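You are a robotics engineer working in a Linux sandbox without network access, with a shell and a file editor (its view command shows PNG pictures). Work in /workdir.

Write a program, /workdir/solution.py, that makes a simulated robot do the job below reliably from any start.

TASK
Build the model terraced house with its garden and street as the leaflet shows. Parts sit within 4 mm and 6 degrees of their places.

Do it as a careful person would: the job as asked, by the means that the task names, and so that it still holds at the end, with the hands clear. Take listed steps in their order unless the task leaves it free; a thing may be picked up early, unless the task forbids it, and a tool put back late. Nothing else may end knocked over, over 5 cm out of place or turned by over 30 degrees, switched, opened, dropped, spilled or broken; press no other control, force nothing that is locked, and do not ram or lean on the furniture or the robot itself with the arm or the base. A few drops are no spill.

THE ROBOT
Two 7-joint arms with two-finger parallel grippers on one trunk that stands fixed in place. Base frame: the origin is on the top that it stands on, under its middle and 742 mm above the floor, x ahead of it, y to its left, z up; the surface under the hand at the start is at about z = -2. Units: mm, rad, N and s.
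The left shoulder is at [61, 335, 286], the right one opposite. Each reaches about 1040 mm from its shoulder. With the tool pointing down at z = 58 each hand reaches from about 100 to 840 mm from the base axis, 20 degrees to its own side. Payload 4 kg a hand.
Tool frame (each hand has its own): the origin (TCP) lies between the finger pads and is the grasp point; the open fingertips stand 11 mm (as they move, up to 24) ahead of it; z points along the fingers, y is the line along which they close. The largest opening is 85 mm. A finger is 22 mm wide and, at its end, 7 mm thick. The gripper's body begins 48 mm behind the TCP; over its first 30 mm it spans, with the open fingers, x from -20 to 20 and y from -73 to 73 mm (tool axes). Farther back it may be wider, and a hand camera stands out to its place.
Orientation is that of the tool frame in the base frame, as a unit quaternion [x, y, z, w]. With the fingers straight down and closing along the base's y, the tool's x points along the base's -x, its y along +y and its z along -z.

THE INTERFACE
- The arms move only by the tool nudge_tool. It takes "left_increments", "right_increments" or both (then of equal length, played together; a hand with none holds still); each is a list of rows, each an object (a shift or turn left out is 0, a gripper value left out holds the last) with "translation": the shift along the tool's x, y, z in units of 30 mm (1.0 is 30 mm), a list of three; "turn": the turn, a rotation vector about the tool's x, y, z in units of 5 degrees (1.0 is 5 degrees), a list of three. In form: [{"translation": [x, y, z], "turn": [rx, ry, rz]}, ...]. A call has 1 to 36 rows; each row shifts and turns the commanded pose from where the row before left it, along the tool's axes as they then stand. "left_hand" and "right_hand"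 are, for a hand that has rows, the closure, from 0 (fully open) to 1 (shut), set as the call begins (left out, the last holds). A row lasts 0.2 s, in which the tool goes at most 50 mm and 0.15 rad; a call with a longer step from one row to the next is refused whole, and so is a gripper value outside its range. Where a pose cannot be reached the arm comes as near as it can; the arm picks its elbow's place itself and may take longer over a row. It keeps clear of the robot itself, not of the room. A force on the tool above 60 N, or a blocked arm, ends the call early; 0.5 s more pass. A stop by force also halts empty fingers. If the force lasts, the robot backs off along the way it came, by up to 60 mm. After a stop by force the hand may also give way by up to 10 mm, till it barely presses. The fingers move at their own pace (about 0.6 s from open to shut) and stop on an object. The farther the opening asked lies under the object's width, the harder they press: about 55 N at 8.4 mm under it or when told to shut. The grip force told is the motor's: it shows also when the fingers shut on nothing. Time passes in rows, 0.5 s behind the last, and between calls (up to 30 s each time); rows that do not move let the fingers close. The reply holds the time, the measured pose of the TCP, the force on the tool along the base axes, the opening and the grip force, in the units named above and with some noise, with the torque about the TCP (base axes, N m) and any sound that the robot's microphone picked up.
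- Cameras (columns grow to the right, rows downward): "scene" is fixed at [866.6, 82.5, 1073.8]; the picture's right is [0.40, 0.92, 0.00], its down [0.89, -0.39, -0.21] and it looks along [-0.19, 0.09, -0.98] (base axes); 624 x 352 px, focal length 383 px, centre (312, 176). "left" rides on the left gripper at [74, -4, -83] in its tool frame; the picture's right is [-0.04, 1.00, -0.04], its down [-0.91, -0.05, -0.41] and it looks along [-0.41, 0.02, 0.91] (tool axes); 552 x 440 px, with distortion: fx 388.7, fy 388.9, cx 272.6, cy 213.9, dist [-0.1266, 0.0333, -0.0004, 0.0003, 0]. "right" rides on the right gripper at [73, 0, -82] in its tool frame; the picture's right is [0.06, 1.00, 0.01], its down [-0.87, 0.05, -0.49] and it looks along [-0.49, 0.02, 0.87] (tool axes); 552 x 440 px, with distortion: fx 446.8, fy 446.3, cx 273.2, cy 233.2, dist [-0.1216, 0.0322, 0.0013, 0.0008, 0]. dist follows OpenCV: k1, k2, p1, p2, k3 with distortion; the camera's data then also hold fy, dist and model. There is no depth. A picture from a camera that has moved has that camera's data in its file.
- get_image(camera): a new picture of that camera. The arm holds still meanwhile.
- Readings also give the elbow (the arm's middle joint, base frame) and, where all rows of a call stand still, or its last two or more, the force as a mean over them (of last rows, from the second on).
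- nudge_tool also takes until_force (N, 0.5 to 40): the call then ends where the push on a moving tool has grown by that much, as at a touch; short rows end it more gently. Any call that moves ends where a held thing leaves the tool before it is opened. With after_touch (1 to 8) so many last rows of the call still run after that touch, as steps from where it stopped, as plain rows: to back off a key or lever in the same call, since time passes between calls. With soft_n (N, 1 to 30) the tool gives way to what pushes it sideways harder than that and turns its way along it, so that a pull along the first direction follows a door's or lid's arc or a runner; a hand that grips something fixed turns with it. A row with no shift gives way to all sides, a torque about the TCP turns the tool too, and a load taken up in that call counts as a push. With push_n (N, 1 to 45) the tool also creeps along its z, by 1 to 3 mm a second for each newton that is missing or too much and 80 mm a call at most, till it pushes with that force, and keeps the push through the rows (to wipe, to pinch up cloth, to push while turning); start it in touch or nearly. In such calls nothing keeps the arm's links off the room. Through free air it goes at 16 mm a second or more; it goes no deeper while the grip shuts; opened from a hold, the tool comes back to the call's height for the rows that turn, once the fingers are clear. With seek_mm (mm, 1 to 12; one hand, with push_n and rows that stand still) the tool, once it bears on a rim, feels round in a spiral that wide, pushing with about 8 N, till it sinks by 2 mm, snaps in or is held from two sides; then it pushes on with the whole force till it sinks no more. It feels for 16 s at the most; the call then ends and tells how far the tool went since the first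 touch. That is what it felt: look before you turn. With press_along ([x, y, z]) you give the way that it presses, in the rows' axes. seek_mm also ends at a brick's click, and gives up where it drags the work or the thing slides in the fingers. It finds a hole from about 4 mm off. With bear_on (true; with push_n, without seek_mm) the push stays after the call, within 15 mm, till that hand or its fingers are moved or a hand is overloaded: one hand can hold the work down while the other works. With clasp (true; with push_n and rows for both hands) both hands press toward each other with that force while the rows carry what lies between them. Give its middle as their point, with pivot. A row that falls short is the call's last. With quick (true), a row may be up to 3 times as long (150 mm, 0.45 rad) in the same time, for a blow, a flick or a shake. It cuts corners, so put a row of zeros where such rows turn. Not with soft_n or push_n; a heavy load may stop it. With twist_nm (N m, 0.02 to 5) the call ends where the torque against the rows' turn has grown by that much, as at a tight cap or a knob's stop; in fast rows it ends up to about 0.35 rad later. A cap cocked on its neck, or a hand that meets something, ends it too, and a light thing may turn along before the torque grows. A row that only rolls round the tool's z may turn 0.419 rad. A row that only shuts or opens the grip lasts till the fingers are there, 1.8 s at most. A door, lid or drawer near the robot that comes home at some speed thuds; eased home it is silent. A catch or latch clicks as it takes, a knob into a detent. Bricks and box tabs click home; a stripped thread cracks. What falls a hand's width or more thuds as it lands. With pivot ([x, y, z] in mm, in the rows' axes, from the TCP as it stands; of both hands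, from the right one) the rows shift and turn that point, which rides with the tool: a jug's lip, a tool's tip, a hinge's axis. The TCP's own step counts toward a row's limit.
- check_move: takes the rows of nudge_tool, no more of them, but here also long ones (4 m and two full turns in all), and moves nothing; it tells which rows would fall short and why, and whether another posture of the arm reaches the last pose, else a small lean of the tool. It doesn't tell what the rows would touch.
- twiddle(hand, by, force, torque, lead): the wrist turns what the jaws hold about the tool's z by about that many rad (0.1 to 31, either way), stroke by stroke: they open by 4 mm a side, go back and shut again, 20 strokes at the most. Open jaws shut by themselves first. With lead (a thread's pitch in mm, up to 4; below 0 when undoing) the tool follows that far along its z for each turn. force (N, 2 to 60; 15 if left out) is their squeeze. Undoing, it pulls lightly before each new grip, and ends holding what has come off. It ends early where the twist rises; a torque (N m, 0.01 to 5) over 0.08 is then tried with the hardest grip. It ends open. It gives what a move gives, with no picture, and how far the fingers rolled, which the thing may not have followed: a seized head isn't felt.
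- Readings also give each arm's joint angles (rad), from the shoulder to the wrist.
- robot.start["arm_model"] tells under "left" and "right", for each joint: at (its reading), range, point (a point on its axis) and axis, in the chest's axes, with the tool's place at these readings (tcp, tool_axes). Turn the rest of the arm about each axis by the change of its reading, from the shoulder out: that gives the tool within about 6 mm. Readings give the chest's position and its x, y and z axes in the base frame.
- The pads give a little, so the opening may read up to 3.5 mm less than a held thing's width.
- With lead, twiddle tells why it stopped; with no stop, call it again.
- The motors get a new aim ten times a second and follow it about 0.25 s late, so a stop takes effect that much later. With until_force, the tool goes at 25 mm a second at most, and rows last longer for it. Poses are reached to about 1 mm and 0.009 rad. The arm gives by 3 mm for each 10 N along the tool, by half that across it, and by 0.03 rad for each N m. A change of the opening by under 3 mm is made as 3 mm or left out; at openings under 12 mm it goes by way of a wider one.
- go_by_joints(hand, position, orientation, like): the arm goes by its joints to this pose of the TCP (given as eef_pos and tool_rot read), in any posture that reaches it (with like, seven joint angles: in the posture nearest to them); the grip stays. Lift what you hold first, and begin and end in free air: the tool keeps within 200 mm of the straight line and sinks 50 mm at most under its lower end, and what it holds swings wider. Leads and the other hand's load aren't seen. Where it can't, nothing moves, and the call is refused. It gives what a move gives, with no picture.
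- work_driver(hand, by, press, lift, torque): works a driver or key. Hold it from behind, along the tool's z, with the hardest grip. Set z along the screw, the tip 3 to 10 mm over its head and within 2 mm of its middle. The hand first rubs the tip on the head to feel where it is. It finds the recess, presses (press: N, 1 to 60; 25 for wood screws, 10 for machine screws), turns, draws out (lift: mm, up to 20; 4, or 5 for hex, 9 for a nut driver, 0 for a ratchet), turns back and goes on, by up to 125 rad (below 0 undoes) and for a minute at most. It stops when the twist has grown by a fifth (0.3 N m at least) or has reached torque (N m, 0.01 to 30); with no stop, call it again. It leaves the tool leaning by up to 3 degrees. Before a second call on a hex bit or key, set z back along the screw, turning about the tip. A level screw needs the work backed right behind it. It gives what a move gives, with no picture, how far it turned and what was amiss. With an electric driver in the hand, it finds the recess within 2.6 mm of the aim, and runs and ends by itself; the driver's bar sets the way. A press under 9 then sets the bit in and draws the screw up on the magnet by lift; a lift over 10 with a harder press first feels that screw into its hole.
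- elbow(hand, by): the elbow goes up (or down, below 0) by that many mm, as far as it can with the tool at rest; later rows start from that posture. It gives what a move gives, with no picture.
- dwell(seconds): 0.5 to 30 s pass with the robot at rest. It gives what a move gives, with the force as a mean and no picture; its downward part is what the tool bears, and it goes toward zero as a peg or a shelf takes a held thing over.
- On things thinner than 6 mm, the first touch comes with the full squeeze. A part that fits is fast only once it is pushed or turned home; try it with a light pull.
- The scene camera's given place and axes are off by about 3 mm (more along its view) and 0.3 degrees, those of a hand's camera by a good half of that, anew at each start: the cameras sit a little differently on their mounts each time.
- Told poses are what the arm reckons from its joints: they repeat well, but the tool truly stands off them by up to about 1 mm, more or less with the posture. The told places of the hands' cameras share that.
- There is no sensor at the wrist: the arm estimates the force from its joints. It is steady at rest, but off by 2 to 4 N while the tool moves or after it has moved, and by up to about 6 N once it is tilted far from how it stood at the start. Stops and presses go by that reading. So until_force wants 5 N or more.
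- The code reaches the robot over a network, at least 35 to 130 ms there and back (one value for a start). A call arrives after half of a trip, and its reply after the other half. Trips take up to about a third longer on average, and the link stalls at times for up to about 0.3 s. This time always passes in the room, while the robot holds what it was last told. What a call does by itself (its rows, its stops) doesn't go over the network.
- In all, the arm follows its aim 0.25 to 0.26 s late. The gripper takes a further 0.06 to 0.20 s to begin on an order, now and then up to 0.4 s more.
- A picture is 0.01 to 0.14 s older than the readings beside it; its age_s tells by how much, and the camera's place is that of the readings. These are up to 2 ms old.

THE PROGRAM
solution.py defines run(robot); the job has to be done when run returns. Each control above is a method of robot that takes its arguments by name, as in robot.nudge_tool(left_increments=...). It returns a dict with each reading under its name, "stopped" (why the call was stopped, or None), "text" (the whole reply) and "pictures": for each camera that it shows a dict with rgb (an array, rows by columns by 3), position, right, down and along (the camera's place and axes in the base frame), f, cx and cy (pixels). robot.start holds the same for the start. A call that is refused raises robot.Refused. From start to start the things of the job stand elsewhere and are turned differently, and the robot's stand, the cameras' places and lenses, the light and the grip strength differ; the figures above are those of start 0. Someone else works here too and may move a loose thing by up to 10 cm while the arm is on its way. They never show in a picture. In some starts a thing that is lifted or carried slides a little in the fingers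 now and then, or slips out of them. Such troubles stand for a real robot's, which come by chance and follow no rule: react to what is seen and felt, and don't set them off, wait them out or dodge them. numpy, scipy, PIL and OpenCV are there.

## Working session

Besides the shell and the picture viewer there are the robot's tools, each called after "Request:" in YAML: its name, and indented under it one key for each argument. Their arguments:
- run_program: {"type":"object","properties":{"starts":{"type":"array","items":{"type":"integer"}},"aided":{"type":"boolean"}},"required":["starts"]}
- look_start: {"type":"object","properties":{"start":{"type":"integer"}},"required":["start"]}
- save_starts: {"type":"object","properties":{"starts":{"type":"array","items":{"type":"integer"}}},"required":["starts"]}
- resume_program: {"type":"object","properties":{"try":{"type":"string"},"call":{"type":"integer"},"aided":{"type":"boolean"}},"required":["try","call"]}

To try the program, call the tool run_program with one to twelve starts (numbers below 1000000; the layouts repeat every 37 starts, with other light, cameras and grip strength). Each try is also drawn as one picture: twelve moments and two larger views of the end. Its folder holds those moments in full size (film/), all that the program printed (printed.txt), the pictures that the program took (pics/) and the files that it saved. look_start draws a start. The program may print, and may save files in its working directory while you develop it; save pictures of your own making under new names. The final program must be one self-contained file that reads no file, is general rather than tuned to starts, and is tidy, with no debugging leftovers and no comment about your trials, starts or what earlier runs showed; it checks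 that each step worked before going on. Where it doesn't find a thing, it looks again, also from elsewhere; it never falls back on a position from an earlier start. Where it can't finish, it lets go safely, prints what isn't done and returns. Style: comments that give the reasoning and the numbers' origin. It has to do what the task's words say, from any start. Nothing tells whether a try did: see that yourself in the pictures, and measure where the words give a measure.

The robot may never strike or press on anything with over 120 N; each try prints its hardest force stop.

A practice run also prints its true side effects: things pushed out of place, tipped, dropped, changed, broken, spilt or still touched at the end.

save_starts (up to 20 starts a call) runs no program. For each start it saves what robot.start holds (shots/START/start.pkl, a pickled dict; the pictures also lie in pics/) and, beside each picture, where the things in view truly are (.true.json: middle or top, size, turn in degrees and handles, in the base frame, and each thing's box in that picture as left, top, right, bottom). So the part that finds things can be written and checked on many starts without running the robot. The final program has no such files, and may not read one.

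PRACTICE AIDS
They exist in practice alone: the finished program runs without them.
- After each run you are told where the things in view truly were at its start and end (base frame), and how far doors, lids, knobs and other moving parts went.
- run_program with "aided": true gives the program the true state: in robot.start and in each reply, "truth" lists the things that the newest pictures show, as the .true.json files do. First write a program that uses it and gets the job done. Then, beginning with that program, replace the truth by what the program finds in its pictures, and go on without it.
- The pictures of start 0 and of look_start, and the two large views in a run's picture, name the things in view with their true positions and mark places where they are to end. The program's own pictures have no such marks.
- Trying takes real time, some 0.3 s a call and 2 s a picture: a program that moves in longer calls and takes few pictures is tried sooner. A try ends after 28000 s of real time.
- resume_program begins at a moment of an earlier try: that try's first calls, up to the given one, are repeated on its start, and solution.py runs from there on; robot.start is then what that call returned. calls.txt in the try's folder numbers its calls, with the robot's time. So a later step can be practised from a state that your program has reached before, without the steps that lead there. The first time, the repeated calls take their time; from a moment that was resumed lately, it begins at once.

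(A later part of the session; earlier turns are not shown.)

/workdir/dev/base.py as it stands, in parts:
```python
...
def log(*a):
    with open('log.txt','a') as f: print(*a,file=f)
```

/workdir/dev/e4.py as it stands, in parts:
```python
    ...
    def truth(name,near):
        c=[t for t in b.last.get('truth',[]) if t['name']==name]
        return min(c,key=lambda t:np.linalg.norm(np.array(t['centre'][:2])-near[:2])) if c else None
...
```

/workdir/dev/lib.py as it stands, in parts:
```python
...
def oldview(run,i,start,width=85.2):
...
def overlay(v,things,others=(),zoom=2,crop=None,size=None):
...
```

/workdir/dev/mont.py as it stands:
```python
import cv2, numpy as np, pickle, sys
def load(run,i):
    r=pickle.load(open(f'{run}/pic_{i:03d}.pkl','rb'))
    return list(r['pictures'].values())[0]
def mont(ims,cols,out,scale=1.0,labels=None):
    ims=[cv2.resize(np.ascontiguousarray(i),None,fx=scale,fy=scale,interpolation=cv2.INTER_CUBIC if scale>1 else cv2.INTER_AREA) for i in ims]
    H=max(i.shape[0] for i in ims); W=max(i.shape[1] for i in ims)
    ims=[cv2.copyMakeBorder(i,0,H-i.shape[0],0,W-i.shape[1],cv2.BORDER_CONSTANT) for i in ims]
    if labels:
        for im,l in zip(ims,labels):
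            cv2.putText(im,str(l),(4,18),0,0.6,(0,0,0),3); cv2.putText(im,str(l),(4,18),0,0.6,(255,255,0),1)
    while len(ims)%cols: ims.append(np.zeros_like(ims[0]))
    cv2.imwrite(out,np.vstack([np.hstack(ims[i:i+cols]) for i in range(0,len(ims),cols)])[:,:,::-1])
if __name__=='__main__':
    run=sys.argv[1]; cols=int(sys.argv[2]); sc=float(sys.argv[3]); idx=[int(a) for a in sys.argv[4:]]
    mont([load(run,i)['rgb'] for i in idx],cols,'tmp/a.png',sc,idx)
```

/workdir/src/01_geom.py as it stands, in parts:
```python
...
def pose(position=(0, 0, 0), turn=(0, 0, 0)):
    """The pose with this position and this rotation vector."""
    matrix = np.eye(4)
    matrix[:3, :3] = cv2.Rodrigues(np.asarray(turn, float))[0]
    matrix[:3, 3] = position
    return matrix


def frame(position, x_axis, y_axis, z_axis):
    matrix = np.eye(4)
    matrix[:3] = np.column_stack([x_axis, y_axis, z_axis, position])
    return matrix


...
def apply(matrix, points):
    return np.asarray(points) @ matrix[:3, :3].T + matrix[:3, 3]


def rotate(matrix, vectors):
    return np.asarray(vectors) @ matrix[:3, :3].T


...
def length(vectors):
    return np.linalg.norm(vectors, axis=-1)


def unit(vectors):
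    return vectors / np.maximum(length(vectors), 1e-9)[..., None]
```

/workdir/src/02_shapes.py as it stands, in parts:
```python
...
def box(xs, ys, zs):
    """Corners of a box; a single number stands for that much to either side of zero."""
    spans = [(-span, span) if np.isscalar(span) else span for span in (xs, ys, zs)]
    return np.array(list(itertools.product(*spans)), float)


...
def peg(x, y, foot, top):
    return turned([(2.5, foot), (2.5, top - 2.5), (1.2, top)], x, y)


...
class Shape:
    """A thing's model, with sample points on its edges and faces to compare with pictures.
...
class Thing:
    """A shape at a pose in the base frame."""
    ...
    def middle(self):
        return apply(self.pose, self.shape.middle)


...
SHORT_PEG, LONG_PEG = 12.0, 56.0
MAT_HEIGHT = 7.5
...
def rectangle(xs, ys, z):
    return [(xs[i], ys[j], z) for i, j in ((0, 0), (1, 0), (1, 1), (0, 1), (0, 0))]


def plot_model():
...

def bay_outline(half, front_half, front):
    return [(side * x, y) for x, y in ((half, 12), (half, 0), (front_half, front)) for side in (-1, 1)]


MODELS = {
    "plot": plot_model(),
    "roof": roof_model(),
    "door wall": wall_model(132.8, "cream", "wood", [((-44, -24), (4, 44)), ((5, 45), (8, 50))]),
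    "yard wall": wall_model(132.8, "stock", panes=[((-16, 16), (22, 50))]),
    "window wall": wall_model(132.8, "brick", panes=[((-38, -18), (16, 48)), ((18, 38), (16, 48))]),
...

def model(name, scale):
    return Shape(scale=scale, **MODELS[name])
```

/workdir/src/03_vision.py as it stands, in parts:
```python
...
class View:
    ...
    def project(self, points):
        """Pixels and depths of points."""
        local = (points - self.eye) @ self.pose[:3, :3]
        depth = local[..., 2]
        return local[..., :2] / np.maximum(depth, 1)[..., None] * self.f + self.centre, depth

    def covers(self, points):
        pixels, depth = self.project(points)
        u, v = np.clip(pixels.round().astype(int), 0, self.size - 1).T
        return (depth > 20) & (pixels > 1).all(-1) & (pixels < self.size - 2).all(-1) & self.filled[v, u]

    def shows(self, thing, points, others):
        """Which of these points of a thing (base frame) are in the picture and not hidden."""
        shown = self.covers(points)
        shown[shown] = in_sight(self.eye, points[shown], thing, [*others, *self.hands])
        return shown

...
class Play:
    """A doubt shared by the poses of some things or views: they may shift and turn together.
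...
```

```bash
cd /workdir && cut -c1-110 runs/006_start0/log.txt | head -39; grep -h '##' runs/007_start*/log.txt | grep -v LOST | python3 -c "
import sys,re
prev=None
for l in sys.stdin:
    m=re.search(r'\(\[(.*?)\], (\S+), (\S+)\)',l)
    if not m: prev=None; continue
    v=[float(a) for a in m.group(1).split(',')]
    if prev and ' shut ' not in l and ' above ' not in l and ' down ' not in l and 2.5<abs(v[2]-prev[0][2])<15: print(prev[1][:60],prev[0],'->',l[-45:].strip())
    prev=(v,l)
"; grep -h ' put ' runs/007_start*/log.txt | grep changed | cut -c1-100 | head -5
```

```text
right to [500 -50 260] err [ 0.2 -0.2  0.4] [ 0.16  0.   -0.16] t 3.2 q [0.712, 0.543, 0.26, 1.285, -0.138, 1.
at [500.2 -50.2 260.4] [ 0.16  0.   -0.16] [-0.9, -0.9, -1.0] 85.2 0.2 3.2 None
zero [500.  -49.8 260.2] [-0.    0.16  0.08] [0.1, -0.2, -0.4] 85.2 0.1 4.1 None
zero [500.  -49.8 260.3] [0.   0.   0.08] [0.0, -0.2, -0.4] 85.2 0.1 4.9 None
x0.3 [500.  -49.7 260.3] [0.   0.   0.08] [0.1, -0.2, -0.3] 85.2 0.0 5.8 None
x0.3 [500.  -49.8 260.3] [0.   0.   0.08] [0.0, -0.2, -0.4] 85.2 0.0 6.6 None
x0.3 [500.4 -48.8 260.2] [-0.    0.16  0.08] [-0.6, 0.4, -2.1] 85.2 0.1 7.5 None
x0.3 [500.4 -48.9 260.1] [-0.    0.16  0.08] [-0.6, 0.4, -2.2] 85.2 0.1 8.3 None
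x-0.3 [500.4 -48.8 260.2] [0.   0.   0.08] [-0.6, 0.4, -2.1] 85.2 0.0 9.2 None
x-0.3 [500.4 -48.9 260.1] [-0.    0.16  0.08] [-0.6, 0.4, -2.1] 85.2 0.0 10.1 None
x-0.3 [499.8 -49.7 260.3] [0.   0.   0.08] [-0.4, 0.5, -3.3] 85.2 0.1 10.9 None
x-0.3 [499.8 -49.7 260.3] [0.   0.   0.08] [-0.4, 0.5, -3.4] 85.2 0.1 11.8 None
x-0.3 [499.8 -49.7 260.3] [-0.    0.16  0.08] [-0.3, 0.5, -3.4] 85.2 0.0 12.6 None
x1 [499.8 -49.7 260.3] [0.   0.   0.08] [-0.3, 0.5, -3.4] 85.2 0.1 13.5 None
x-1 [499.8 -49.7 260.3] [0.   0.   0.08] [-0.4, 0.4, -3.4] 85.2 0.0 14.3 None
x3 [499.7 -47.4 260.1] [0.   0.   0.08] [0.4, -0.7, -2.5] 85.2 0.0 15.2 None
x-3 [499.7 -50.  260.1] [-0.    0.16  0.08] [-1.2, -1.2, -0.9] 85.2 0.0 16.0 None
y0.3 [499.8 -50.1 260. ] [0.   0.   0.08] [-1.2, -1.2, -1.0] 85.2 0.0 16.9 None
y0.3 [499.8 -50.1 260. ] [-0.    0.16  0.08] [-1.3, -1.3, -0.9] 85.2 0.1 17.7 None
y0.3 [501.  -50.4 259.9] [-0.    0.16 -0.  ] [-1.6, -0.9, -1.0] 85.2 0.1 18.6 None
y-0.3 [501.  -50.4 259.8] [-0.    0.16  0.08] [-1.5, -0.9, -1.0] 85.2 0.0 19.5 None
y-0.3 [499.8 -49.8 259.8] [0.   0.   0.08] [-1.9, -0.2, -2.0] 85.2 0.0 20.3 None
y-0.3 [499.9 -49.9 259.9] [0.   0.   0.08] [-1.9, -0.2, -1.9] 85.2 0.1 21.2 None
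y1 [500.8 -50.7 259.6] [-0.    0.16 -0.  ] [-1.8, 0.8, -1.7] 85.2 0.0 22.1 None
y-1 [499.9 -50.1 259.6] [0.   0.   0.08] [-0.7, 0.8, -2.2] 85.2 0.0 22.9 None
rz0.2 [500.  -50.1 259.7] [0.   0.   0.08] [-0.7, 0.6, -2.1] 85.2 0.1 23.8 None
rz0.2 [499.9 -50.1 259.7] [-0.08  0.08 -0.4 ] [-1.4, -0.3, -1.6] 85.2 0.1 24.7 None
rz0.2 [500.  -50.2 259.7] [-0.08  0.08 -0.4 ] [-1.4, -0.1, -1.8] 85.2 0.0 25.5 None
rz-0.2 [500.  -50.2 259.7] [ 0.   0.  -0.4] [-1.3, -0.1, -1.9] 85.2 0.0 26.4 None
rz-0.2 [500.  -50.1 259.7] [-0.08  0.08 -0.4 ] [-1.4, -0.1, -1.8] 85.2 0.1 27.2 None
rz-0.2 [500.  -50.2 259.6] [-0.    0.16 -0.  ] [-2.2, 1.0, -0.8] 85.2 0.0 28.1 None
down4 [500.1 -50.  256.2] [-0.    0.16  0.08] [-1.4, 1.0, -0.4] 85.2 0.1 29.1 None
down4 [500.4 -50.1 252.2] [-0.    0.16  0.08] [-1.8, -0.6, -1.0] 85.2 0.1 30.1 None
down4 [499.9 -50.4 247.8] [-0.    0.16  0.08] [-2.1, -0.2, 0.1] 85.2 0.0 31.2 None
down4 [500.4 -50.2 244.1] [-0.    0.16  0.08] [-1.3, 0.1, -0.5] 85.2 0.0 32.2 None
down4 [499.5 -49.8 239.8] [-0.    0.16  0.08] [-2.1, -1.5, 0.5] 85.2 0.0 33.3 None
down60 [499.2 -50.8 179.8] [-0.    0.16  0.08] [-0.7, 0.4, -0.5] 85.2 0.0 36.3 None
rest [499.6 -50.6 180.1] [0.   0.   0.08] [-0.8, 0.5, -0.5] 85.2 0.0 37.6 None
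time_s: 37.6
## plain brick wall carry 94.0 w 3.6 37.5 F [1.1, 0.6, -0.1] [-0.3, -0.4, -38.4] -> 2, -0.8] None ([-0.3, -0.7, -43.4], 90.0, 0)
## front door wall hi 65.6 w 3.7 52.3 F [1.2, -0.6, -2.3] No [0.3, -0.1, -39.1] -> 0.2, -0.8] None ([0.4, 0.4, -43.5], 97.0, 0)
## plain brick wall carry 182.2 w 3.7 51.8 F [1.2, 0.3, -0.6 [0.5, 0.1, -39.2] -> 3, -0.4] None ([-0.1, 0.0, -44.9], -87.0, 0)
## front door wall carry 61.4 w 3.6 58.4 F [0.2, -0.8, -0.2] [0.0, 0.2, -38.7] -> , -0.3] None ([0.2, -0.2, -42.7], -100.0, 0)
## yard wall low 51.7 w 3.5 57.9 F [0.4, 1.5, 0.7] None ([0. [0.0, 0.1, -38.3] -> 2, -1.7] None ([-0.3, -0.1, -42.0], 91.0, 0)
## two window wall back 97.0 w 3.5 58.3 F [0.4, -0.4, -0.2]  [0.2, 0.2, -38.8] -> .0, 1.1] None ([0.0, -0.6, -45.0], -83.0, 0)
## plain brick wall back 182.4 w 3.5 57.7 F [-0.5, -0.7, -0. [0.2, 0.0, -38.7] -> 7, -1.4] None ([-0.3, -0.3, -45.5], 89.0, 1)
## two window wall shut 78.8 w 3.5 81.5 F [-2.8, -2.0, 4.9]  [-0.3, 0.5, -39.1] -> 0.0, -0.1] None ([0.9, 0.2, -43.9], 94.0, 0)
## two window wall low 112.9 w 4.1 46.5 F [0.5, 0.5, 0.3] No [-0.1, 0.1, -41.8] -> .8, -0.3] None ([0.0, 0.6, -47.0], -93.0, 0)
## plain brick wall put 159.5 w 4.0 50.6 F [-0.6, -1.5, -2.0] stopped in row 1 (right hand): the for
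## front door wall put 71.5 w 3.7 51.6 F [-0.8, 0.1, 0.5] stopped in row 1 (right hand): the force o
## plain brick wall put 188.0 w 3.7 51.1 F [-0.9, -1.2, 0.6] stopped in row 1 (right hand): the forc
## two window wall put 110.8 w 4.0 44.7 F [-2.1, 0.8, 2.3] stopped in row 1 (right hand): the force 
## plain brick wall put 189.6 w 3.6 44.5 F [-0.5, -0.6, 1.0] stopped in row 1 (right hand): the forc
```

```bash
cd /workdir && cat >> dev/lib.py <<'E'
NAMES={'model house plot':'plot','yard wall':'yard wall','front door wall':'door wall','two window wall':'window wall','plain brick wall':'plain wall','bay window':'bay window','bay roof':'bay roof','slate roof':'roof','chimney stack':'stack','chimney pot':'pot','tiled path':'path','garden railing':'railing'}
SC=[.992,.937,.945,.963,.940,.996,.988,.926,.943,.975,.963,.978]
def truth_things(T,s):
    out=[]
    for t in T:
        if t['name'] not in NAMES: continue
        n=NAMES[t['name']]; sh=model(n,s); R=pose(turn=(0,0,t['yaw']*DEG))
        c=np.array(t['centre']); c[2]=t['foot_top_z'][0]-sh.low[2]+sh.middle[2]
        th=Thing(n,sh,pose(c)@R@pose(-sh.middle)); th.t=t; out.append(th)
    return out
E
sed -i 's/^def model(name, scale):/@lru_cache(maxsize=None)\ndef model(name, scale):/' src/02_shapes.py
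cat > dev/c1.py <<'E'
from lib import *
for st in range(12):
    V=[oldview(f'007_start{st}',i,st) for i in range(1,14)]
    th=truth_things(V[-1].truth,SC[st]); plot=th[0]
    for cam in ('right','left'):
        F=[];P=[];M=[]
        for v in V:
            if v.camera!=cam: continue
            im=cv2.blur(v.rgb,(3,3)).astype(float)
            def cols(t,c=None,oth=()):
                p=apply(t.pose,t.shape.spots); n=rotate(t.pose,t.shape.spot_normals)
                k=((v.eye-p)*n).sum(1)>0
                if c: k&=t.shape.spot_colours==c
                p=p[k]; p=p[v.shows(t,p,oth)]; px=v.project(p)[0].round().astype(int)
                return im[px[:,1],px[:,0]]
            f=cols(v.hands[0]); F.append(np.median(f,0))
            p=cols(plot,'paving')
            if len(p)>5: P.append(np.median(p,0))
        ch=lambda a:np.log(np.array(a)[:,[0,2]]/np.array(a)[:,[1]])
        print(st,cam[0],'finger',np.mean(F,0).round(),ch(F).mean(0),ch(F).std(0),'G rng',np.array(F)[:,1].min(),np.array(F)[:,1].max(),*(['pave',np.mean(P,0).round(),ch(P).mean(0),ch(P).std(0)] if P else []))
E
cd dev && python3 c1.py
```

```text
0 r finger [38. 39. 36.] [-0.02 -0.08] [0.02 0.03] G rng 34.0 41.0 pave [211. 227. 232.] [-0.07  0.02] [0. 0.]
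0 l finger [57. 46. 41.] [ 0.21 -0.13] [0.05 0.02] G rng 43.0 49.0 pave [250. 228. 220.] [ 0.09 -0.04] [0.03 0.  ]
1 r finger [51. 50. 45.] [ 0.01 -0.12] [0.02 0.02] G rng 46.0 53.0 pave [223. 228. 222.] [-0.02 -0.03] [0.02 0.02]
1 l finger [56. 50. 49.] [ 0.1  -0.02] [0.01 0.01] G rng 48.0 55.0 pave [224. 209. 219.] [0.07 0.05] [0. 0.]
2 r finger [51. 50. 48.] [ 0.01 -0.05] [0.02 0.02] G rng 41.0 55.0 pave [212. 217. 218.] [-0.02  0.01] [0. 0.]
2 l finger [59. 56. 50.] [ 0.06 -0.11] [0.05 0.03] G rng 50.0 61.0 pave [205. 212. 194.] [-0.03 -0.09] [0.   0.01]
3 r finger [44. 44. 42.] [-0.02 -0.07] [0.02 0.03] G rng 37.0 49.0 pave [209. 223. 221.] [-0.06 -0.01] [0. 0.]
3 l finger [54. 48. 41.] [ 0.12 -0.14] [0.04 0.04] G rng 44.0 51.0 pave [209. 205. 194.] [ 0.02 -0.05] [0. 0.]
4 r finger [45. 49. 43.] [-0.09 -0.14] [0.02 0.02] G rng 45.0 53.0 pave [210. 242. 224.] [-0.14 -0.08] [0. 0.]
4 l finger [77. 73. 62.] [ 0.06 -0.15] [0.01 0.01] G rng 66.0 78.0 pave [254. 254. 253.] [-0. -0.] [0.   0.01]
5 r finger [nan nan nan] [nan nan] [nan nan] G rng nan nan pave [211. 207. 208.] [0.02 0.01] [0.   0.02]
5 l finger [58. 48. 39.] [ 0.18 -0.21] [0.01 0.01] G rng 45.0 50.0 pave [202. 184. 167.] [ 0.09 -0.1 ] [0. 0.]
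6 r finger [50. 44. 41.] [ 0.13 -0.09] [0.01 0.04] G rng 39.0 48.0 pave [246. 234. 234.] [ 0.05 -0.  ] [0.04 0.  ]
6 l finger [59. 57. 51.] [ 0.03 -0.12] [0.01 0.  ] G rng 53.0 61.0 pave [229. 230. 220.] [-0.   -0.05] [0. 0.]
7 r finger [54. 49. 46.] [ 0.09 -0.06] [0.01 0.04] G rng 43.0 55.0 pave [212. 200. 203.] [0.06 0.01] [0.   0.02]
7 l finger [52. 47. 45.] [ 0.1  -0.05] [0.05 0.01] G rng 44.0 51.0 pave [193. 195. 201.] [-0.01  0.03] [0.   0.01]
8 r finger [48. 47. 41.] [ 0.02 -0.15] [0.01 0.03] G rng 44.0 50.0 pave [212. 215. 205.] [-0.01 -0.05] [0.01 0.01]
8 l finger [56. 50. 45.] [ 0.1  -0.12] [0.01 0.01] G rng 42.0 55.0 pave [209. 202. 198.] [ 0.04 -0.02] [0. 0.]
9 r finger [45. 45. 43.] [-0.   -0.05] [0.03 0.03] G rng 41.0 49.0 pave [203. 217. 222.] [-0.07  0.02] [0.   0.01]
9 l finger [48. 38. 31.] [ 0.22 -0.2 ] [0.06 0.04] G rng 34.5 41.0 pave [174. 161. 146.] [ 0.08 -0.09] [0. 0.]
10 r finger [47. 46. 39.] [ 0.03 -0.15] [0.02 0.04] G rng 40.0 49.0 pave [227. 232. 221.] [-0.03 -0.05] [0.01 0.02]
10 l finger [53. 50. 43.] [ 0.06 -0.15] [0.06 0.02] G rng 47.0 53.0 pave [209. 216. 210.] [-0.03 -0.03] [0. 0.]
11 r finger [49. 46. 40.] [ 0.06 -0.14] [0.01 0.04] G rng 43.0 49.0 pave [227. 225. 217.] [ 0.01 -0.04] [0.   0.01]
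11 l finger [49. 47. 39.] [ 0.04 -0.19] [0.   0.01] G rng 43.0 54.0 pave [204. 207. 191.] [-0.01 -0.08] [0. 0.]
numpy/_core/fromnumeric.py:3860: RuntimeWarning: Mean of empty slice.
  return _methods._mean(a, axis=axis, dtype=dtype,
numpy/_core/_methods.py:136: RuntimeWarning: invalid value encountered in divide
  ret = um.true_divide(
```

```bash
cd /workdir/dev && cat > c2.py <<'E'
from lib import *
import warnings; warnings.simplefilter('ignore')
D={}
for st in range(12):
    V=[oldview(f'007_start{st}',i,st) for i in range(1,14)]
    th=truth_things(V[-1].truth,SC[st]); plot=th[0]
    for v in V:
        if v.camera!='scene': fit(th,[v],[Play([v],v.pose,2,0.2)],reaches=(5,3,2))
        im=cv2.GaussianBlur(v.rgb,(0,0),1.0).astype(float)
        def cols(t,oth=()):
            p=apply(t.pose,t.shape.spots); n=rotate(t.pose,t.shape.spot_normals)
            k=(unit(v.eye-p)*n).sum(1)>0.2
            k[k]=v.shows(t,p[k],oth); px=v.project(p[k])[0].round().astype(int)
            return im[px[:,1],px[:,0]],t.shape.spot_colours[k],n[k,2]
        if v.camera=='scene': continue
        f=np.median(cols(v.hands[0])[0],0)
        if np.isnan(f).any(): f=np.array([51,47,43.])
        for t in th:
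            c,k,nz=cols(t,th)
            for name in set(k):
                for up in (0,1):
                    m=(k==name)&((nz>0.5)==up)
                    if m.sum(): D.setdefault((name,t.name,up),[]).append(np.c_[c[m],np.tile(f,(m.sum(),1)),np.full(m.sum(),st)][:30])
pickle.dump(D,open('../tmp/cols.pkl','wb'))
for k in sorted(D):
    a=np.vstack(D[k]); L=np.log(a[:,:3]+10); F=np.log(a[:,3:6]); F=F-F.mean(1,keepdims=True)-np.array([0.08,0.01,-0.09])
    ft=lambda L:np.c_[L[:,0]-L[:,1],L[:,2]-L[:,1],L.mean(1)]
    rs=lambda x:(np.percentile(x,84,0)-np.percentile(x,16,0))/2
    print(k,len(a),np.median(a[:,:3],0),np.median(ft(L),0),rs(ft(L)),'wb',rs(ft(L-F))[:2])
E
time python3 c2.py
```

```text
('brick', 'plain wall', 0) 2290 [92. 57. 41.] [ 0.41 -0.27  4.25] [0.14 0.13 0.36] wb [0.12 0.11]
('brick', 'roof', 0) 444 [100.   53.5  42. ] [ 0.56 -0.14  4.27] [0.16 0.16 0.2 ] wb [0.18 0.13]
('brick', 'stack', 0) 1750 [109.  65.  50.] [ 0.49 -0.22  4.39] [0.15 0.12 0.2 ] wb [0.15 0.11]
('brick', 'stack', 1) 1837 [201. 109.  86.] [ 0.56 -0.22  4.9 ] [0.12 0.13 0.31] wb [0.12 0.14]
('brick', 'window wall', 0) 2498 [111.  74.  51.] [ 0.37 -0.27  4.45] [0.17 0.14 0.36] wb [0.16 0.12]
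('clay', 'pot', 0) 3205 [171. 101.  64.] [ 0.45 -0.38  4.73] [0.11 0.17 0.29] wb [0.1  0.13]
('clay', 'pot', 1) 3305 [207. 144. 101.] [ 0.35 -0.32  5.05] [0.13 0.12 0.29] wb [0.13 0.09]
('clay', 'roof', 0) 593 [138.  85.  63.] [ 0.48 -0.22  4.63] [0.2  0.18 0.18] wb [0.24 0.16]
('clay', 'roof', 1) 328 [226. 145. 117.] [ 0.4  -0.26  5.12] [0.1  0.15 0.18] wb [0.11 0.14]
('cream', 'bay window', 0) 2150 [158. 151. 132.] [ 0.01 -0.13  5.05] [0.06 0.08 0.32] wb [0.06 0.07]
('cream', 'bay window', 1) 1719 [238. 231. 227.] [ 0.   -0.02  5.48] [0.04 0.04 0.11] wb [0.05 0.04]
('cream', 'door wall', 0) 526 [123.  121.5 105. ] [ 0.01 -0.15  4.84] [0.11 0.07 0.43] wb [0.07 0.07]
('cream', 'path', 0) 1350 [146. 130. 115.] [ 0.06 -0.13  4.94] [0.06 0.06 0.24] wb [0.08 0.06]
('cream', 'plot', 0) 2340 [159. 154. 129.] [ 0.04 -0.17  5.06] [0.05 0.07 0.36] wb [0.04 0.09]
('cream', 'plot', 1) 289 [242. 240. 237.] [ 0.   -0.01  5.52] [0.03 0.04 0.1 ] wb [0.03 0.06]
('glass', 'door wall', 0) 449 [47. 57. 54.] [-0.19 -0.03  4.14] [0.15 0.09 0.42] wb [0.17 0.09]
('glass', 'window wall', 0) 1630 [71. 80. 83.] [-0.08  0.03  4.47] [0.09 0.06 0.34] wb [0.08 0.06]
('glass', 'yard wall', 0) 577 [75. 85. 89.] [-0.1   0.01  4.53] [0.1  0.06 0.35] wb [0.08 0.06]
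('lawn', 'plot', 1) 3413 [150. 176. 112.] [-0.15 -0.39  5.04] [0.07 0.21 0.2 ] wb [0.07 0.18]
('lead', 'roof', 0) 393 [110. 108. 119.] [-0.02  0.02  4.79] [0.07 0.06 0.28] wb [0.04 0.05]
('lead', 'roof', 1) 1011 [174. 176. 177.] [-0.01  0.    5.22] [0.06 0.04 0.17] wb [0.05 0.05]
('paving', 'plot', 1) 2451 [213. 213. 209.] [ 0.   -0.03  5.4 ] [0.05 0.05 0.11] wb [0.03 0.04]
('peg', 'plot', 0) 1107 [127. 115.  80.] [ 0.08 -0.36  4.75] [0.11 0.13 0.33] wb [0.09 0.13]
('peg', 'roof', 0) 229 [164. 141. 112.] [ 0.12 -0.23  5.  ] [0.1  0.15 0.21] wb [0.08 0.13]
('slate', 'bay roof', 0) 1712 [54. 59. 62.] [-0.08  0.03  4.22] [0.08 0.05 0.24] wb [0.06 0.06]
('slate', 'bay roof', 1) 2006 [117. 120. 129.] [-0.05  0.06  4.88] [0.06 0.04 0.15] wb [0.04 0.03]
('slate', 'roof', 0) 77 [72. 55. 54.] [ 0.19 -0.05  4.21] [0.1  0.12 0.27] wb [0.13 0.08]
('slate', 'roof', 1) 2409 [109. 114. 125.] [-0.06  0.08  4.83] [0.06 0.04 0.16] wb [0.05 0.04]
('stock', 'yard wall', 0) 1020 [83. 71. 55.] [ 0.13 -0.22  4.37] [0.07 0.11 0.31] wb [0.06 0.08]
('tiles', 'path', 1) 1401 [183. 177. 172.] [ 0.   -0.03  5.23] [0.05 0.04 0.26] wb [0.05 0.05]
('wood', 'door wall', 0) 886 [145. 114.  81.] [ 0.19 -0.31  4.79] [0.1  0.09 0.31] wb [0.07 0.09]
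('wood', 'door wall', 1) 1217 [202. 180. 135.] [ 0.1  -0.24  5.2 ] [0.07 0.07 0.17] wb [0.05 0.06]
('wood', 'plain wall', 0) 926 [110.   94.   65.5] [ 0.13 -0.32  4.58] [0.09 0.09 0.27] wb [0.08 0.07]
('wood', 'plain wall', 1) 3009 [196. 171. 127.] [ 0.12 -0.27  5.15] [0.06 0.07 0.2 ] wb [0.05 0.06]
('wood', 'plot', 1) 2761 [226. 194. 143.] [ 0.15 -0.28  5.28] [0.1  0.14 0.15] wb [0.07 0.12]
('wood', 'window wall', 0) 584 [129. 108.  74.] [ 0.15 -0.32  4.71] [0.1  0.1  0.27] wb [0.08 0.09]
('wood', 'window wall', 1) 2473 [201. 174. 130.] [ 0.11 -0.24  5.17] [0.08 0.09 0.22] wb [0.06 0.08]
('wood', 'yard wall', 0) 353 [135. 117.  82.] [ 0.12 -0.32  4.78] [0.07 0.09 0.33] wb [0.05 0.07]
('wood', 'yard wall', 1) 1180 [200. 175. 133.] [ 0.1  -0.24  5.18] [0.07 0.07 0.2 ] wb [0.06 0.06]
real	0m24.443s
user	0m22.928s
sys	0m0.573s
```

```bash
cd /workdir/dev && cat >> lib.py <<'E'
def ortho(V,T,xs,ys,z=0,res=1.0,grid=50):
    gx,gy=np.meshgrid(np.arange(*xs,res),np.arange(*ys,res)[::-1]); P=apply(T,np.stack([gx,gy,gx*0+z],-1).reshape(-1,3))
    best=np.full(len(P),1e9); out=np.zeros((len(P),3),np.uint8)
    for v in V:
        ok=v.covers(P); px=v.project(P)[0]; d=length((P-v.eye)[:,:2])+1000*((px[:,1]>270)&(abs(px[:,0]-296)>120))*(v.camera!='scene')+500*(v.camera=='scene')
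        k=ok&(d<best); best[k]=d[k]
        out[k]=cv2.remap(v.rgb,px.reshape(*gx.shape,2).astype(np.float32),None,cv2.INTER_LINEAR).reshape(-1,3)[k]
    im=out.reshape(*gx.shape,3).copy()
    for x in range(-1000,1001,grid):
        u=int((x-xs[0])/res); cv2.line(im,(u,0),(u,8),(255,255,0),1); cv2.putText(im,str(x),(u+2,20),0,0.4,(255,255,0),1)
        w=int((ys[1]-x)/res); cv2.line(im,(0,w),(8,w),(255,255,0),1); cv2.putText(im,str(x),(10,w+4),0,0.4,(255,255,0),1)
        for y in range(-1000,1001,grid): cv2.circle(im,(u,int((ys[1]-y)/res)),1,(255,255,0),-1)
    return im
E
python3 - <<'E'
from lib import *
ims=[]
for st in (0,7):
    V=[oldview(f'007_start{st}',i,st) for i in range(1,14)]
    z=V[-1].truth[0]['foot_top_z'][0]
    im=ortho(V[:12],pose((0,0,z)),(250,900),(-500,750),grid=1000).astype(int)
    m=((im[...,1]>im[...,0]-3)&(im[...,1]<140)&(im[...,1]>20)).astype(np.uint8); m=cv2.morphologyEx(m,cv2.MORPH_OPEN,np.ones((9,9)))
    m=cv2.morphologyEx(m,cv2.MORPH_CLOSE,np.ones((15,15)))
    c=max(cv2.findContours(m,cv2.RETR_EXTERNAL,cv2.CHAIN_APPROX_NONE)[0],key=cv2.contourArea); r=cv2.minAreaRect(c); print(r,V[-1].truth[0])
    a=-r[2] if r[2]<45 else 90-r[2]
    T=pose((250+r[0][0],750-r[0][1],z),(0,0,(90+a)*DEG)); print(T[:3,3],90+a)
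    ims.append(ortho(V,T,(-480,480),(-200,220),res=0.6))
mont(ims,1,'../tmp/a.png')
E
```

```text
((325.3598937988281, 578.9961547851562), (865.7665405273438, 314.8331604003906), 88.41375732421875) {'name': 'model house plot', 'centre': [550.0, 170.0, 77.0], 'size': [238.0, 218.0, 142.0], 'yaw': 92.0, 'tilt': 0, 'foot_top_z': [6.0, 148.0]}
[575.36 171.     6.  ] 91.58624267578125
((236.43382263183594, 706.1910400390625), (347.47650146484375, 807.4337768554688), 0.6661999821662903) {'name': 'model house plot', 'centre': [486.0, 68.0, 65.0], 'size': [222.0, 204.0, 133.0], 'yaw': 82.0, 'tilt': 0, 'foot_top_z': [-2.0, 131.0]}
[486.43  43.81  -2.  ] 89.33380001783371
```

View /workdir/tmp/a.png

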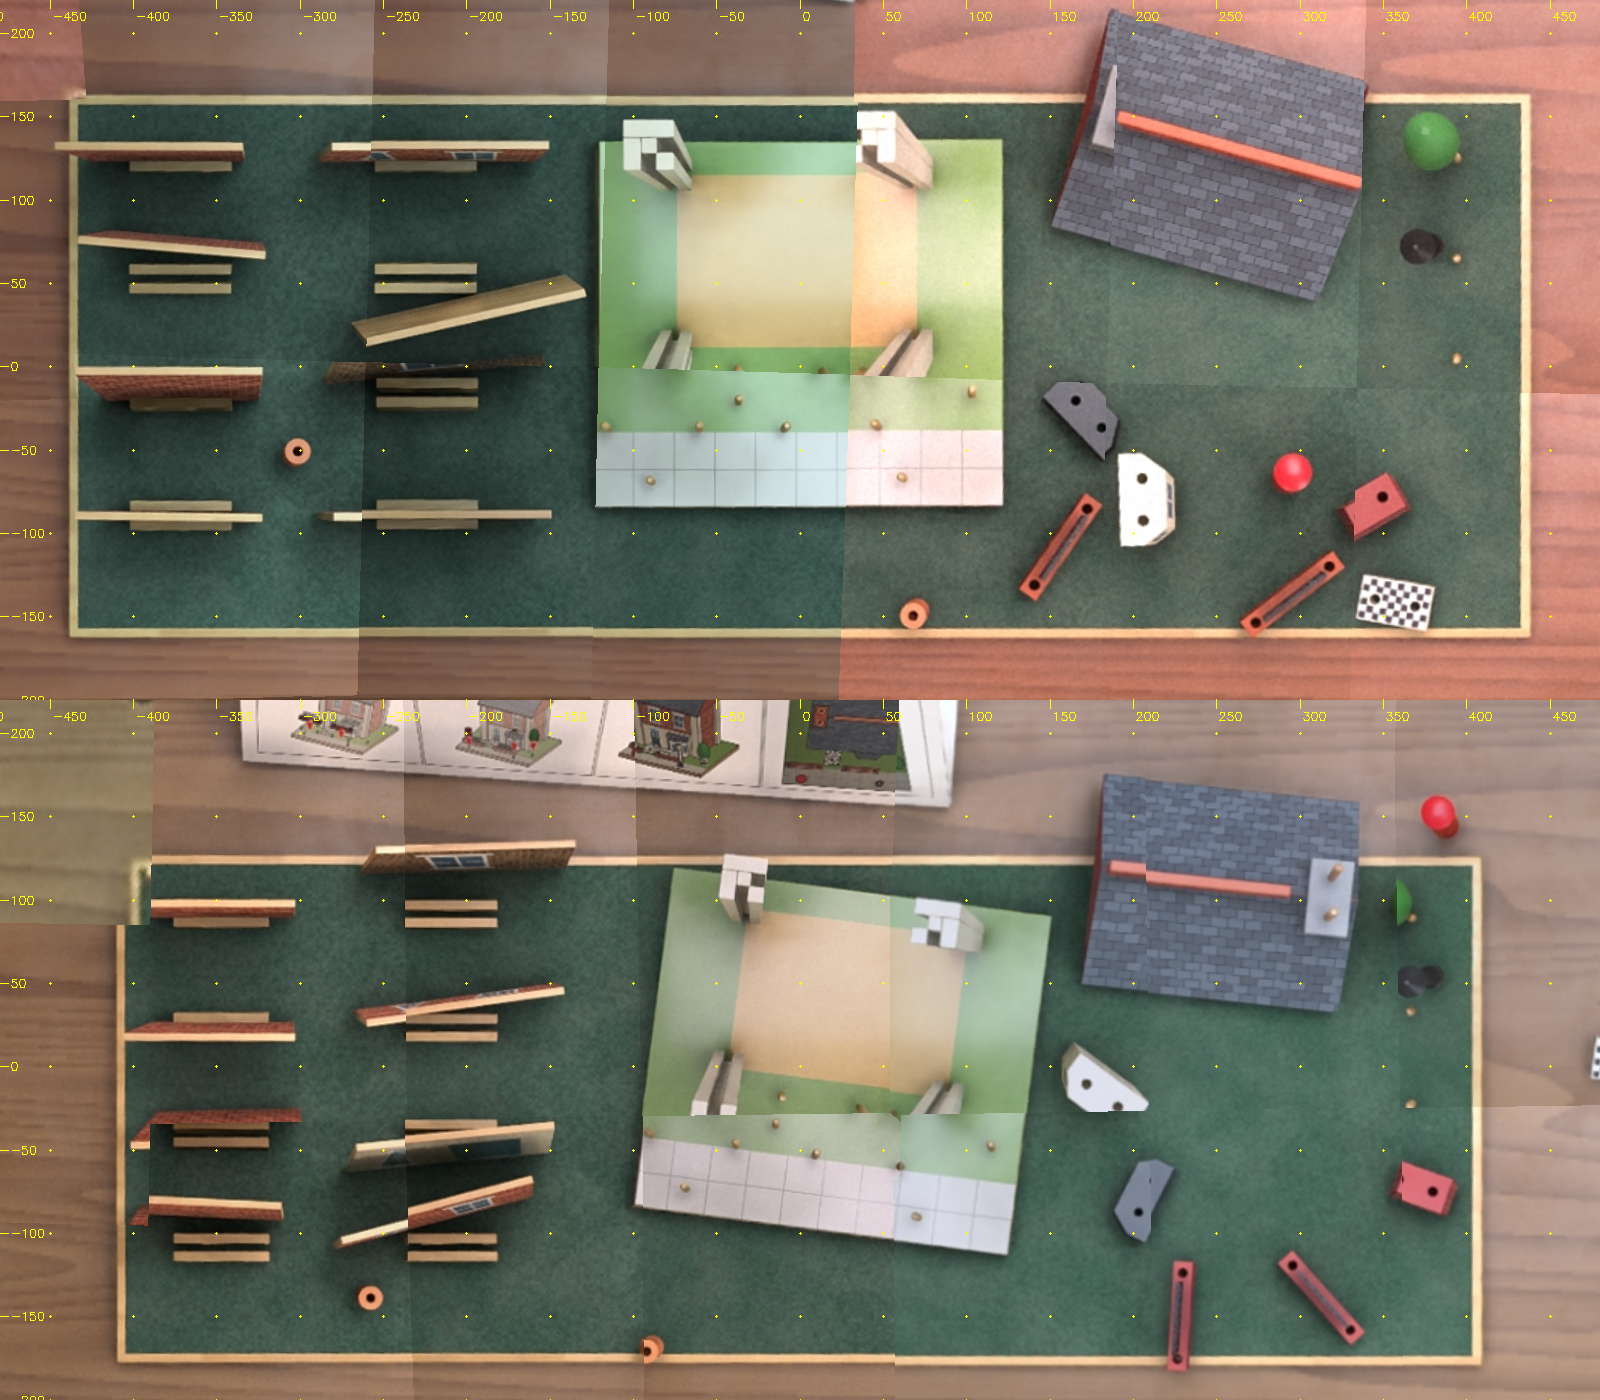

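```bash
cd /workdir && python3 - <<'E'
import re
s=open('src/02_shapes.py').read()
s=s.replace('''def bay_outline(''','''def mat_model():
    """The mat that the kit is laid out on, with its eight pairs of bars and its three pegs."""
    bars = [(box((x - 29, x + 29), (y + side * 2.8, y + side * 8.4), (0, 14)), "wood")
            for x in (-372, -224) for y in (125, 54, -17, -88) for side in (-1, 1)]
    pegs = [(peg(395, y, 0, SHORT_PEG), "wood") for y in (124, 64, 4)]
    return dict(solids=[(box(440.5, 163, (-MAT_HEIGHT, 0)), "wood")] + bars + pegs,
                lines=[(rectangle((-436, 436), (-158.5, 158.5), 0), Z)],
                patches=[(box(436, 158.5, 0), "felt")], pitch=4.0)


def bay_outline(''').replace('''    "plot": plot_model(),''','''    "mat": mat_model(),
    "plot": plot_model(),''').replace('"peg")','"wood")')
open('src/02_shapes.py','w').write(s)
E
cd dev; cat > m2.py <<'E'
from lib import *
def pieces(name,T,groups,s):
    M=MODELS[name]; out=[]
    for g in groups:
        sol=[M['solids'][i] for i in g]; c=np.vstack([a for a,_ in sol]); c=(c.min(0)+c.max(0))/2
        th=Thing(str(g),Shape([(a-c,col) for a,col in sol],[(np.array(l)-c,n) for l,n in M.get('lines',[])] if g==[0] else [],scale=s),T@pose(c*s)); th.c=c; out.append(th)
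    return out
if __name__=='__main__':
  for st,T in ((0,pose((575.4,171,6),(0,0,91.7*DEG))),(7,pose((512.5,43,-2),(0,0,89.25*DEG)))):
    V=[oldview(f'007_start{st}',i,st) for i in range(1,14)]; s=SC[st]
    th=truth_things(V.pop().truth,s)
    mat=Thing('mat',model('mat',s),T)
    for v in V: fit(th,[v],[Play([v],v.pose,2,0.2)],reaches=(5,3,2))
    fit([mat],V,[Play([mat],mat.pose,(3,3,0),(0,0,1))],th)
    P=pieces('mat',mat.pose,[[0]]+[[i] for i in range(1,20)],s)
    fit(P+th,V,[Play([v],v.pose,1,0.15) for v in V]+[Play(P[:1],P[0].pose,(1,1,0),(0,0,1),0.01)]+[Play([p],p.pose,2,0,0.03) for p in P[1:]],reaches=(4,3,3,2,2,1.5,1.5))
    B=P[0].pose.copy(); B[:3,:3]/=length(B[:3,0])
    for p in P: print(p.name,p.c,apply(inv(B),p.pose[:3,3])/s,round(length(p.pose[:3,0]),3))
  mont([overlay(V[i],P,th,zoom=1.5) for i in (2,3)],2,'/workdir/tmp/a.png')
E
python3 m2.py
```

```text
[0] [ 0.    0.   -3.75] [ 0. -0.  0.] 1.003
[1] [-372.   119.4    7. ] [-369.85  119.85   18.93] 0.946
[2] [-372.   130.6    7. ] [-371.42  131.45   10.78] 1.004
[3] [-372.    48.4    7. ] [-372.94   48.69    8.44] 1.028
[4] [-372.    59.6    7. ] [-372.69   59.86    8.34] 1.035
[5] [-372.   -22.6    7. ] [-372.22  -23.44   10.56] 1.027
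[6] [-372.   -11.4    7. ] [-372.89  -11.34    9.65] 1.027
[7] [-372.   -93.6    7. ] [-372.33  -95.6    11.05] 1.021
[8] [-372.   -82.4    7. ] [-372.33  -83.95   10.7 ] 1.023
[9] [-224.   119.4    7. ] [-224.28  120.22    8.59] 1.027
[10] [-224.   130.6    7. ] [-223.59  129.82   10.65] 1.001
[11] [-224.    48.4    7. ] [-224.16   48.4     7.94] 1.018
[12] [-224.    59.6    7. ] [-223.81   59.65    9.  ] 1.014
[13] [-224.   -22.6    7. ] [-224.48  -23.27    7.69] 1.03
[14] [-224.   -11.4    7. ] [-224.42  -12.17    8.26] 1.025
[15] [-224.   -93.6    7. ] [-224.56  -95.66    8.66] 1.027
[16] [-224.   -82.4    7. ] [-223.29  -84.04   12.37] 0.983
[17] [395. 124.   6.] [394.29 125.09  11.  ] 0.994
[18] [395.  64.   6.] [392.83  65.08  12.13] 0.985
[19] [395.   4.   6.] [393.13   4.33  10.13] 0.993
[0] [ 0.    0.   -3.75] [ 0. -0.  0.] 1.004
[1] [-372.   119.4    7. ] [-368.26  120.7    12.47] 1.0
[2] [-372.   130.6    7. ] [-370.25  131.84   10.73] 0.999
[3] [-372.    48.4    7. ] [-367.84   48.1     9.95] 1.032
[4] [-372.    59.6    7. ] [-370.27   60.58   10.15] 1.001
[5] [-372.   -22.6    7. ] [-369.91  -21.8    14.  ] 0.95
[6] [-372.   -11.4    7. ] [-370.16   -9.25    9.95] 0.961
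[7] [-372.   -93.6    7. ] [-368.    -89.79    9.54] 0.924
[8] [-372.   -82.4    7. ] [-371.64  -78.18   11.07] 0.974
[9] [-224.   119.4    7. ] [-223.23  121.2     9.67] 0.975
[10] [-224.   130.6    7. ] [-222.14  132.41    6.75] 0.969
[11] [-224.    48.4    7. ] [-220.71   48.95    8.18] 1.006
[12] [-224.    59.6    7. ] [-219.85   60.12    7.69] 1.033
[13] [-224.   -22.6    7. ] [-221.47  -23.44    6.14] 1.027
[14] [-224.   -11.4    7. ] [-220.77  -11.86    7.89] 0.994
[15] [-224.   -93.6    7. ] [-219.92  -95.36    6.75] 1.045
[16] [-224.   -82.4    7. ] [-221.68  -84.49   16.18] 1.018
[17] [395. 124.   6.] [397.13 120.57  11.28] 0.999
[18] [395.  64.   6.] [398.13  64.85   6.86] 0.994
[19] [395.   4.   6.] [396.7    3.38  11.87] 0.992
```

View /workdir/tmp/a.png

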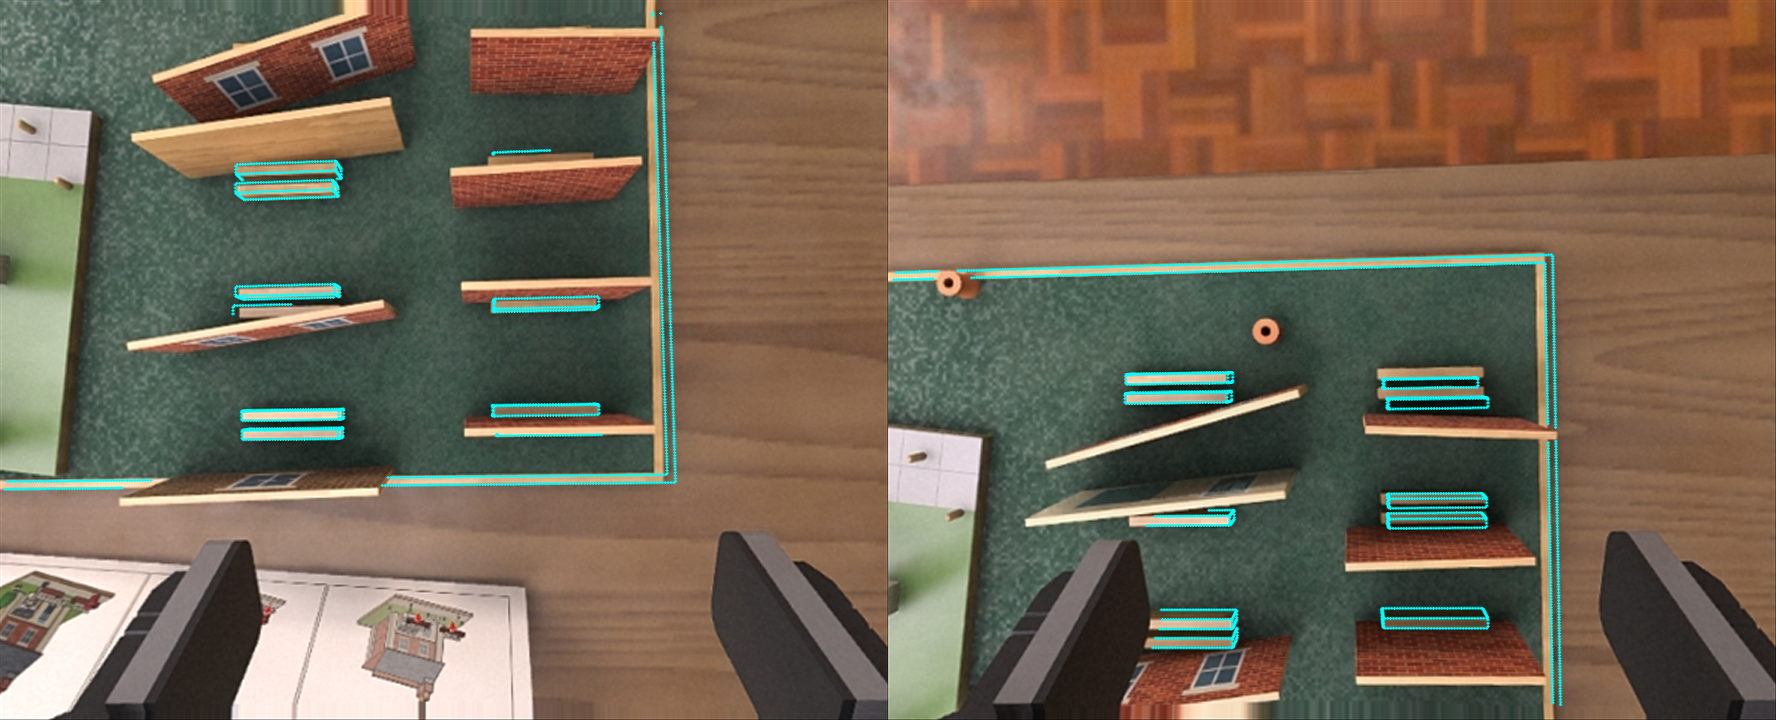

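```bash
cd /workdir/dev && python3 - <<'E'
from lib import *
best={}
for st in range(12):
    V=[oldview(f'007_start{st}',i,st) for i in range(0,14)]
    th=truth_things(V.pop().truth,SC[st]); s=SC[st]
    if st==0: V+=[oldview('005_start0',i,0) for i in range(28)]
    for t in th:
        if 'wall' not in t.name and t.name!='bay window': continue
        for v in V:
            e=apply(inv(t.pose),v.eye)-t.shape.middle; side=np.sign(e[1]); q=abs(unit(e)[1])/length(e)*v.f
            k=(t.name,side)
            if q<best.get(k,(0,))[0]: continue
            p=t.shape.spots[t.shape.spot_normals[:,1]*side>0.9][:80]
            if v.shows(t,apply(t.pose,p),th).mean()>0.95: best[k]=(q,st,t,v,th)
ims=[]
for k in sorted(best):
    q,st,t,v,th=best[k]; s=SC[st]; fit([t],[v],[Play([t],t.pose,2,0.5)],th,reaches=(6,5,4,3,2,2))
    T=t.pose@np.diag([s,s,s,1])@frame((0,k[1]*(2 if 'wall' in k[0] else 12),0),X,Z,-Y)
    ims.append(ortho([v],T,(-75,75),(-5,72),res=0.2,grid=10)); print(k,q)
mont(ims,2,'../tmp/a.png',0.9)
E
```

```text
('bay window', np.float64(-1.0)) 0.5853783902620493
('bay window', np.float64(1.0)) 0.7500039161650496
('door wall', np.float64(-1.0)) 0.5280571023569994
('door wall', np.float64(1.0)) 0.4275745737471852
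('plain wall', np.float64(-1.0)) 0.5621703021624092
('plain wall', np.float64(1.0)) 0.6024741497089909
('window wall', np.float64(-1.0)) 0.5210296283205708
('window wall', np.float64(1.0)) 1.2901418037675403
('yard wall', np.float64(-1.0)) 0.5318420723617844
('yard wall', np.float64(1.0)) 1.10219952012387
```

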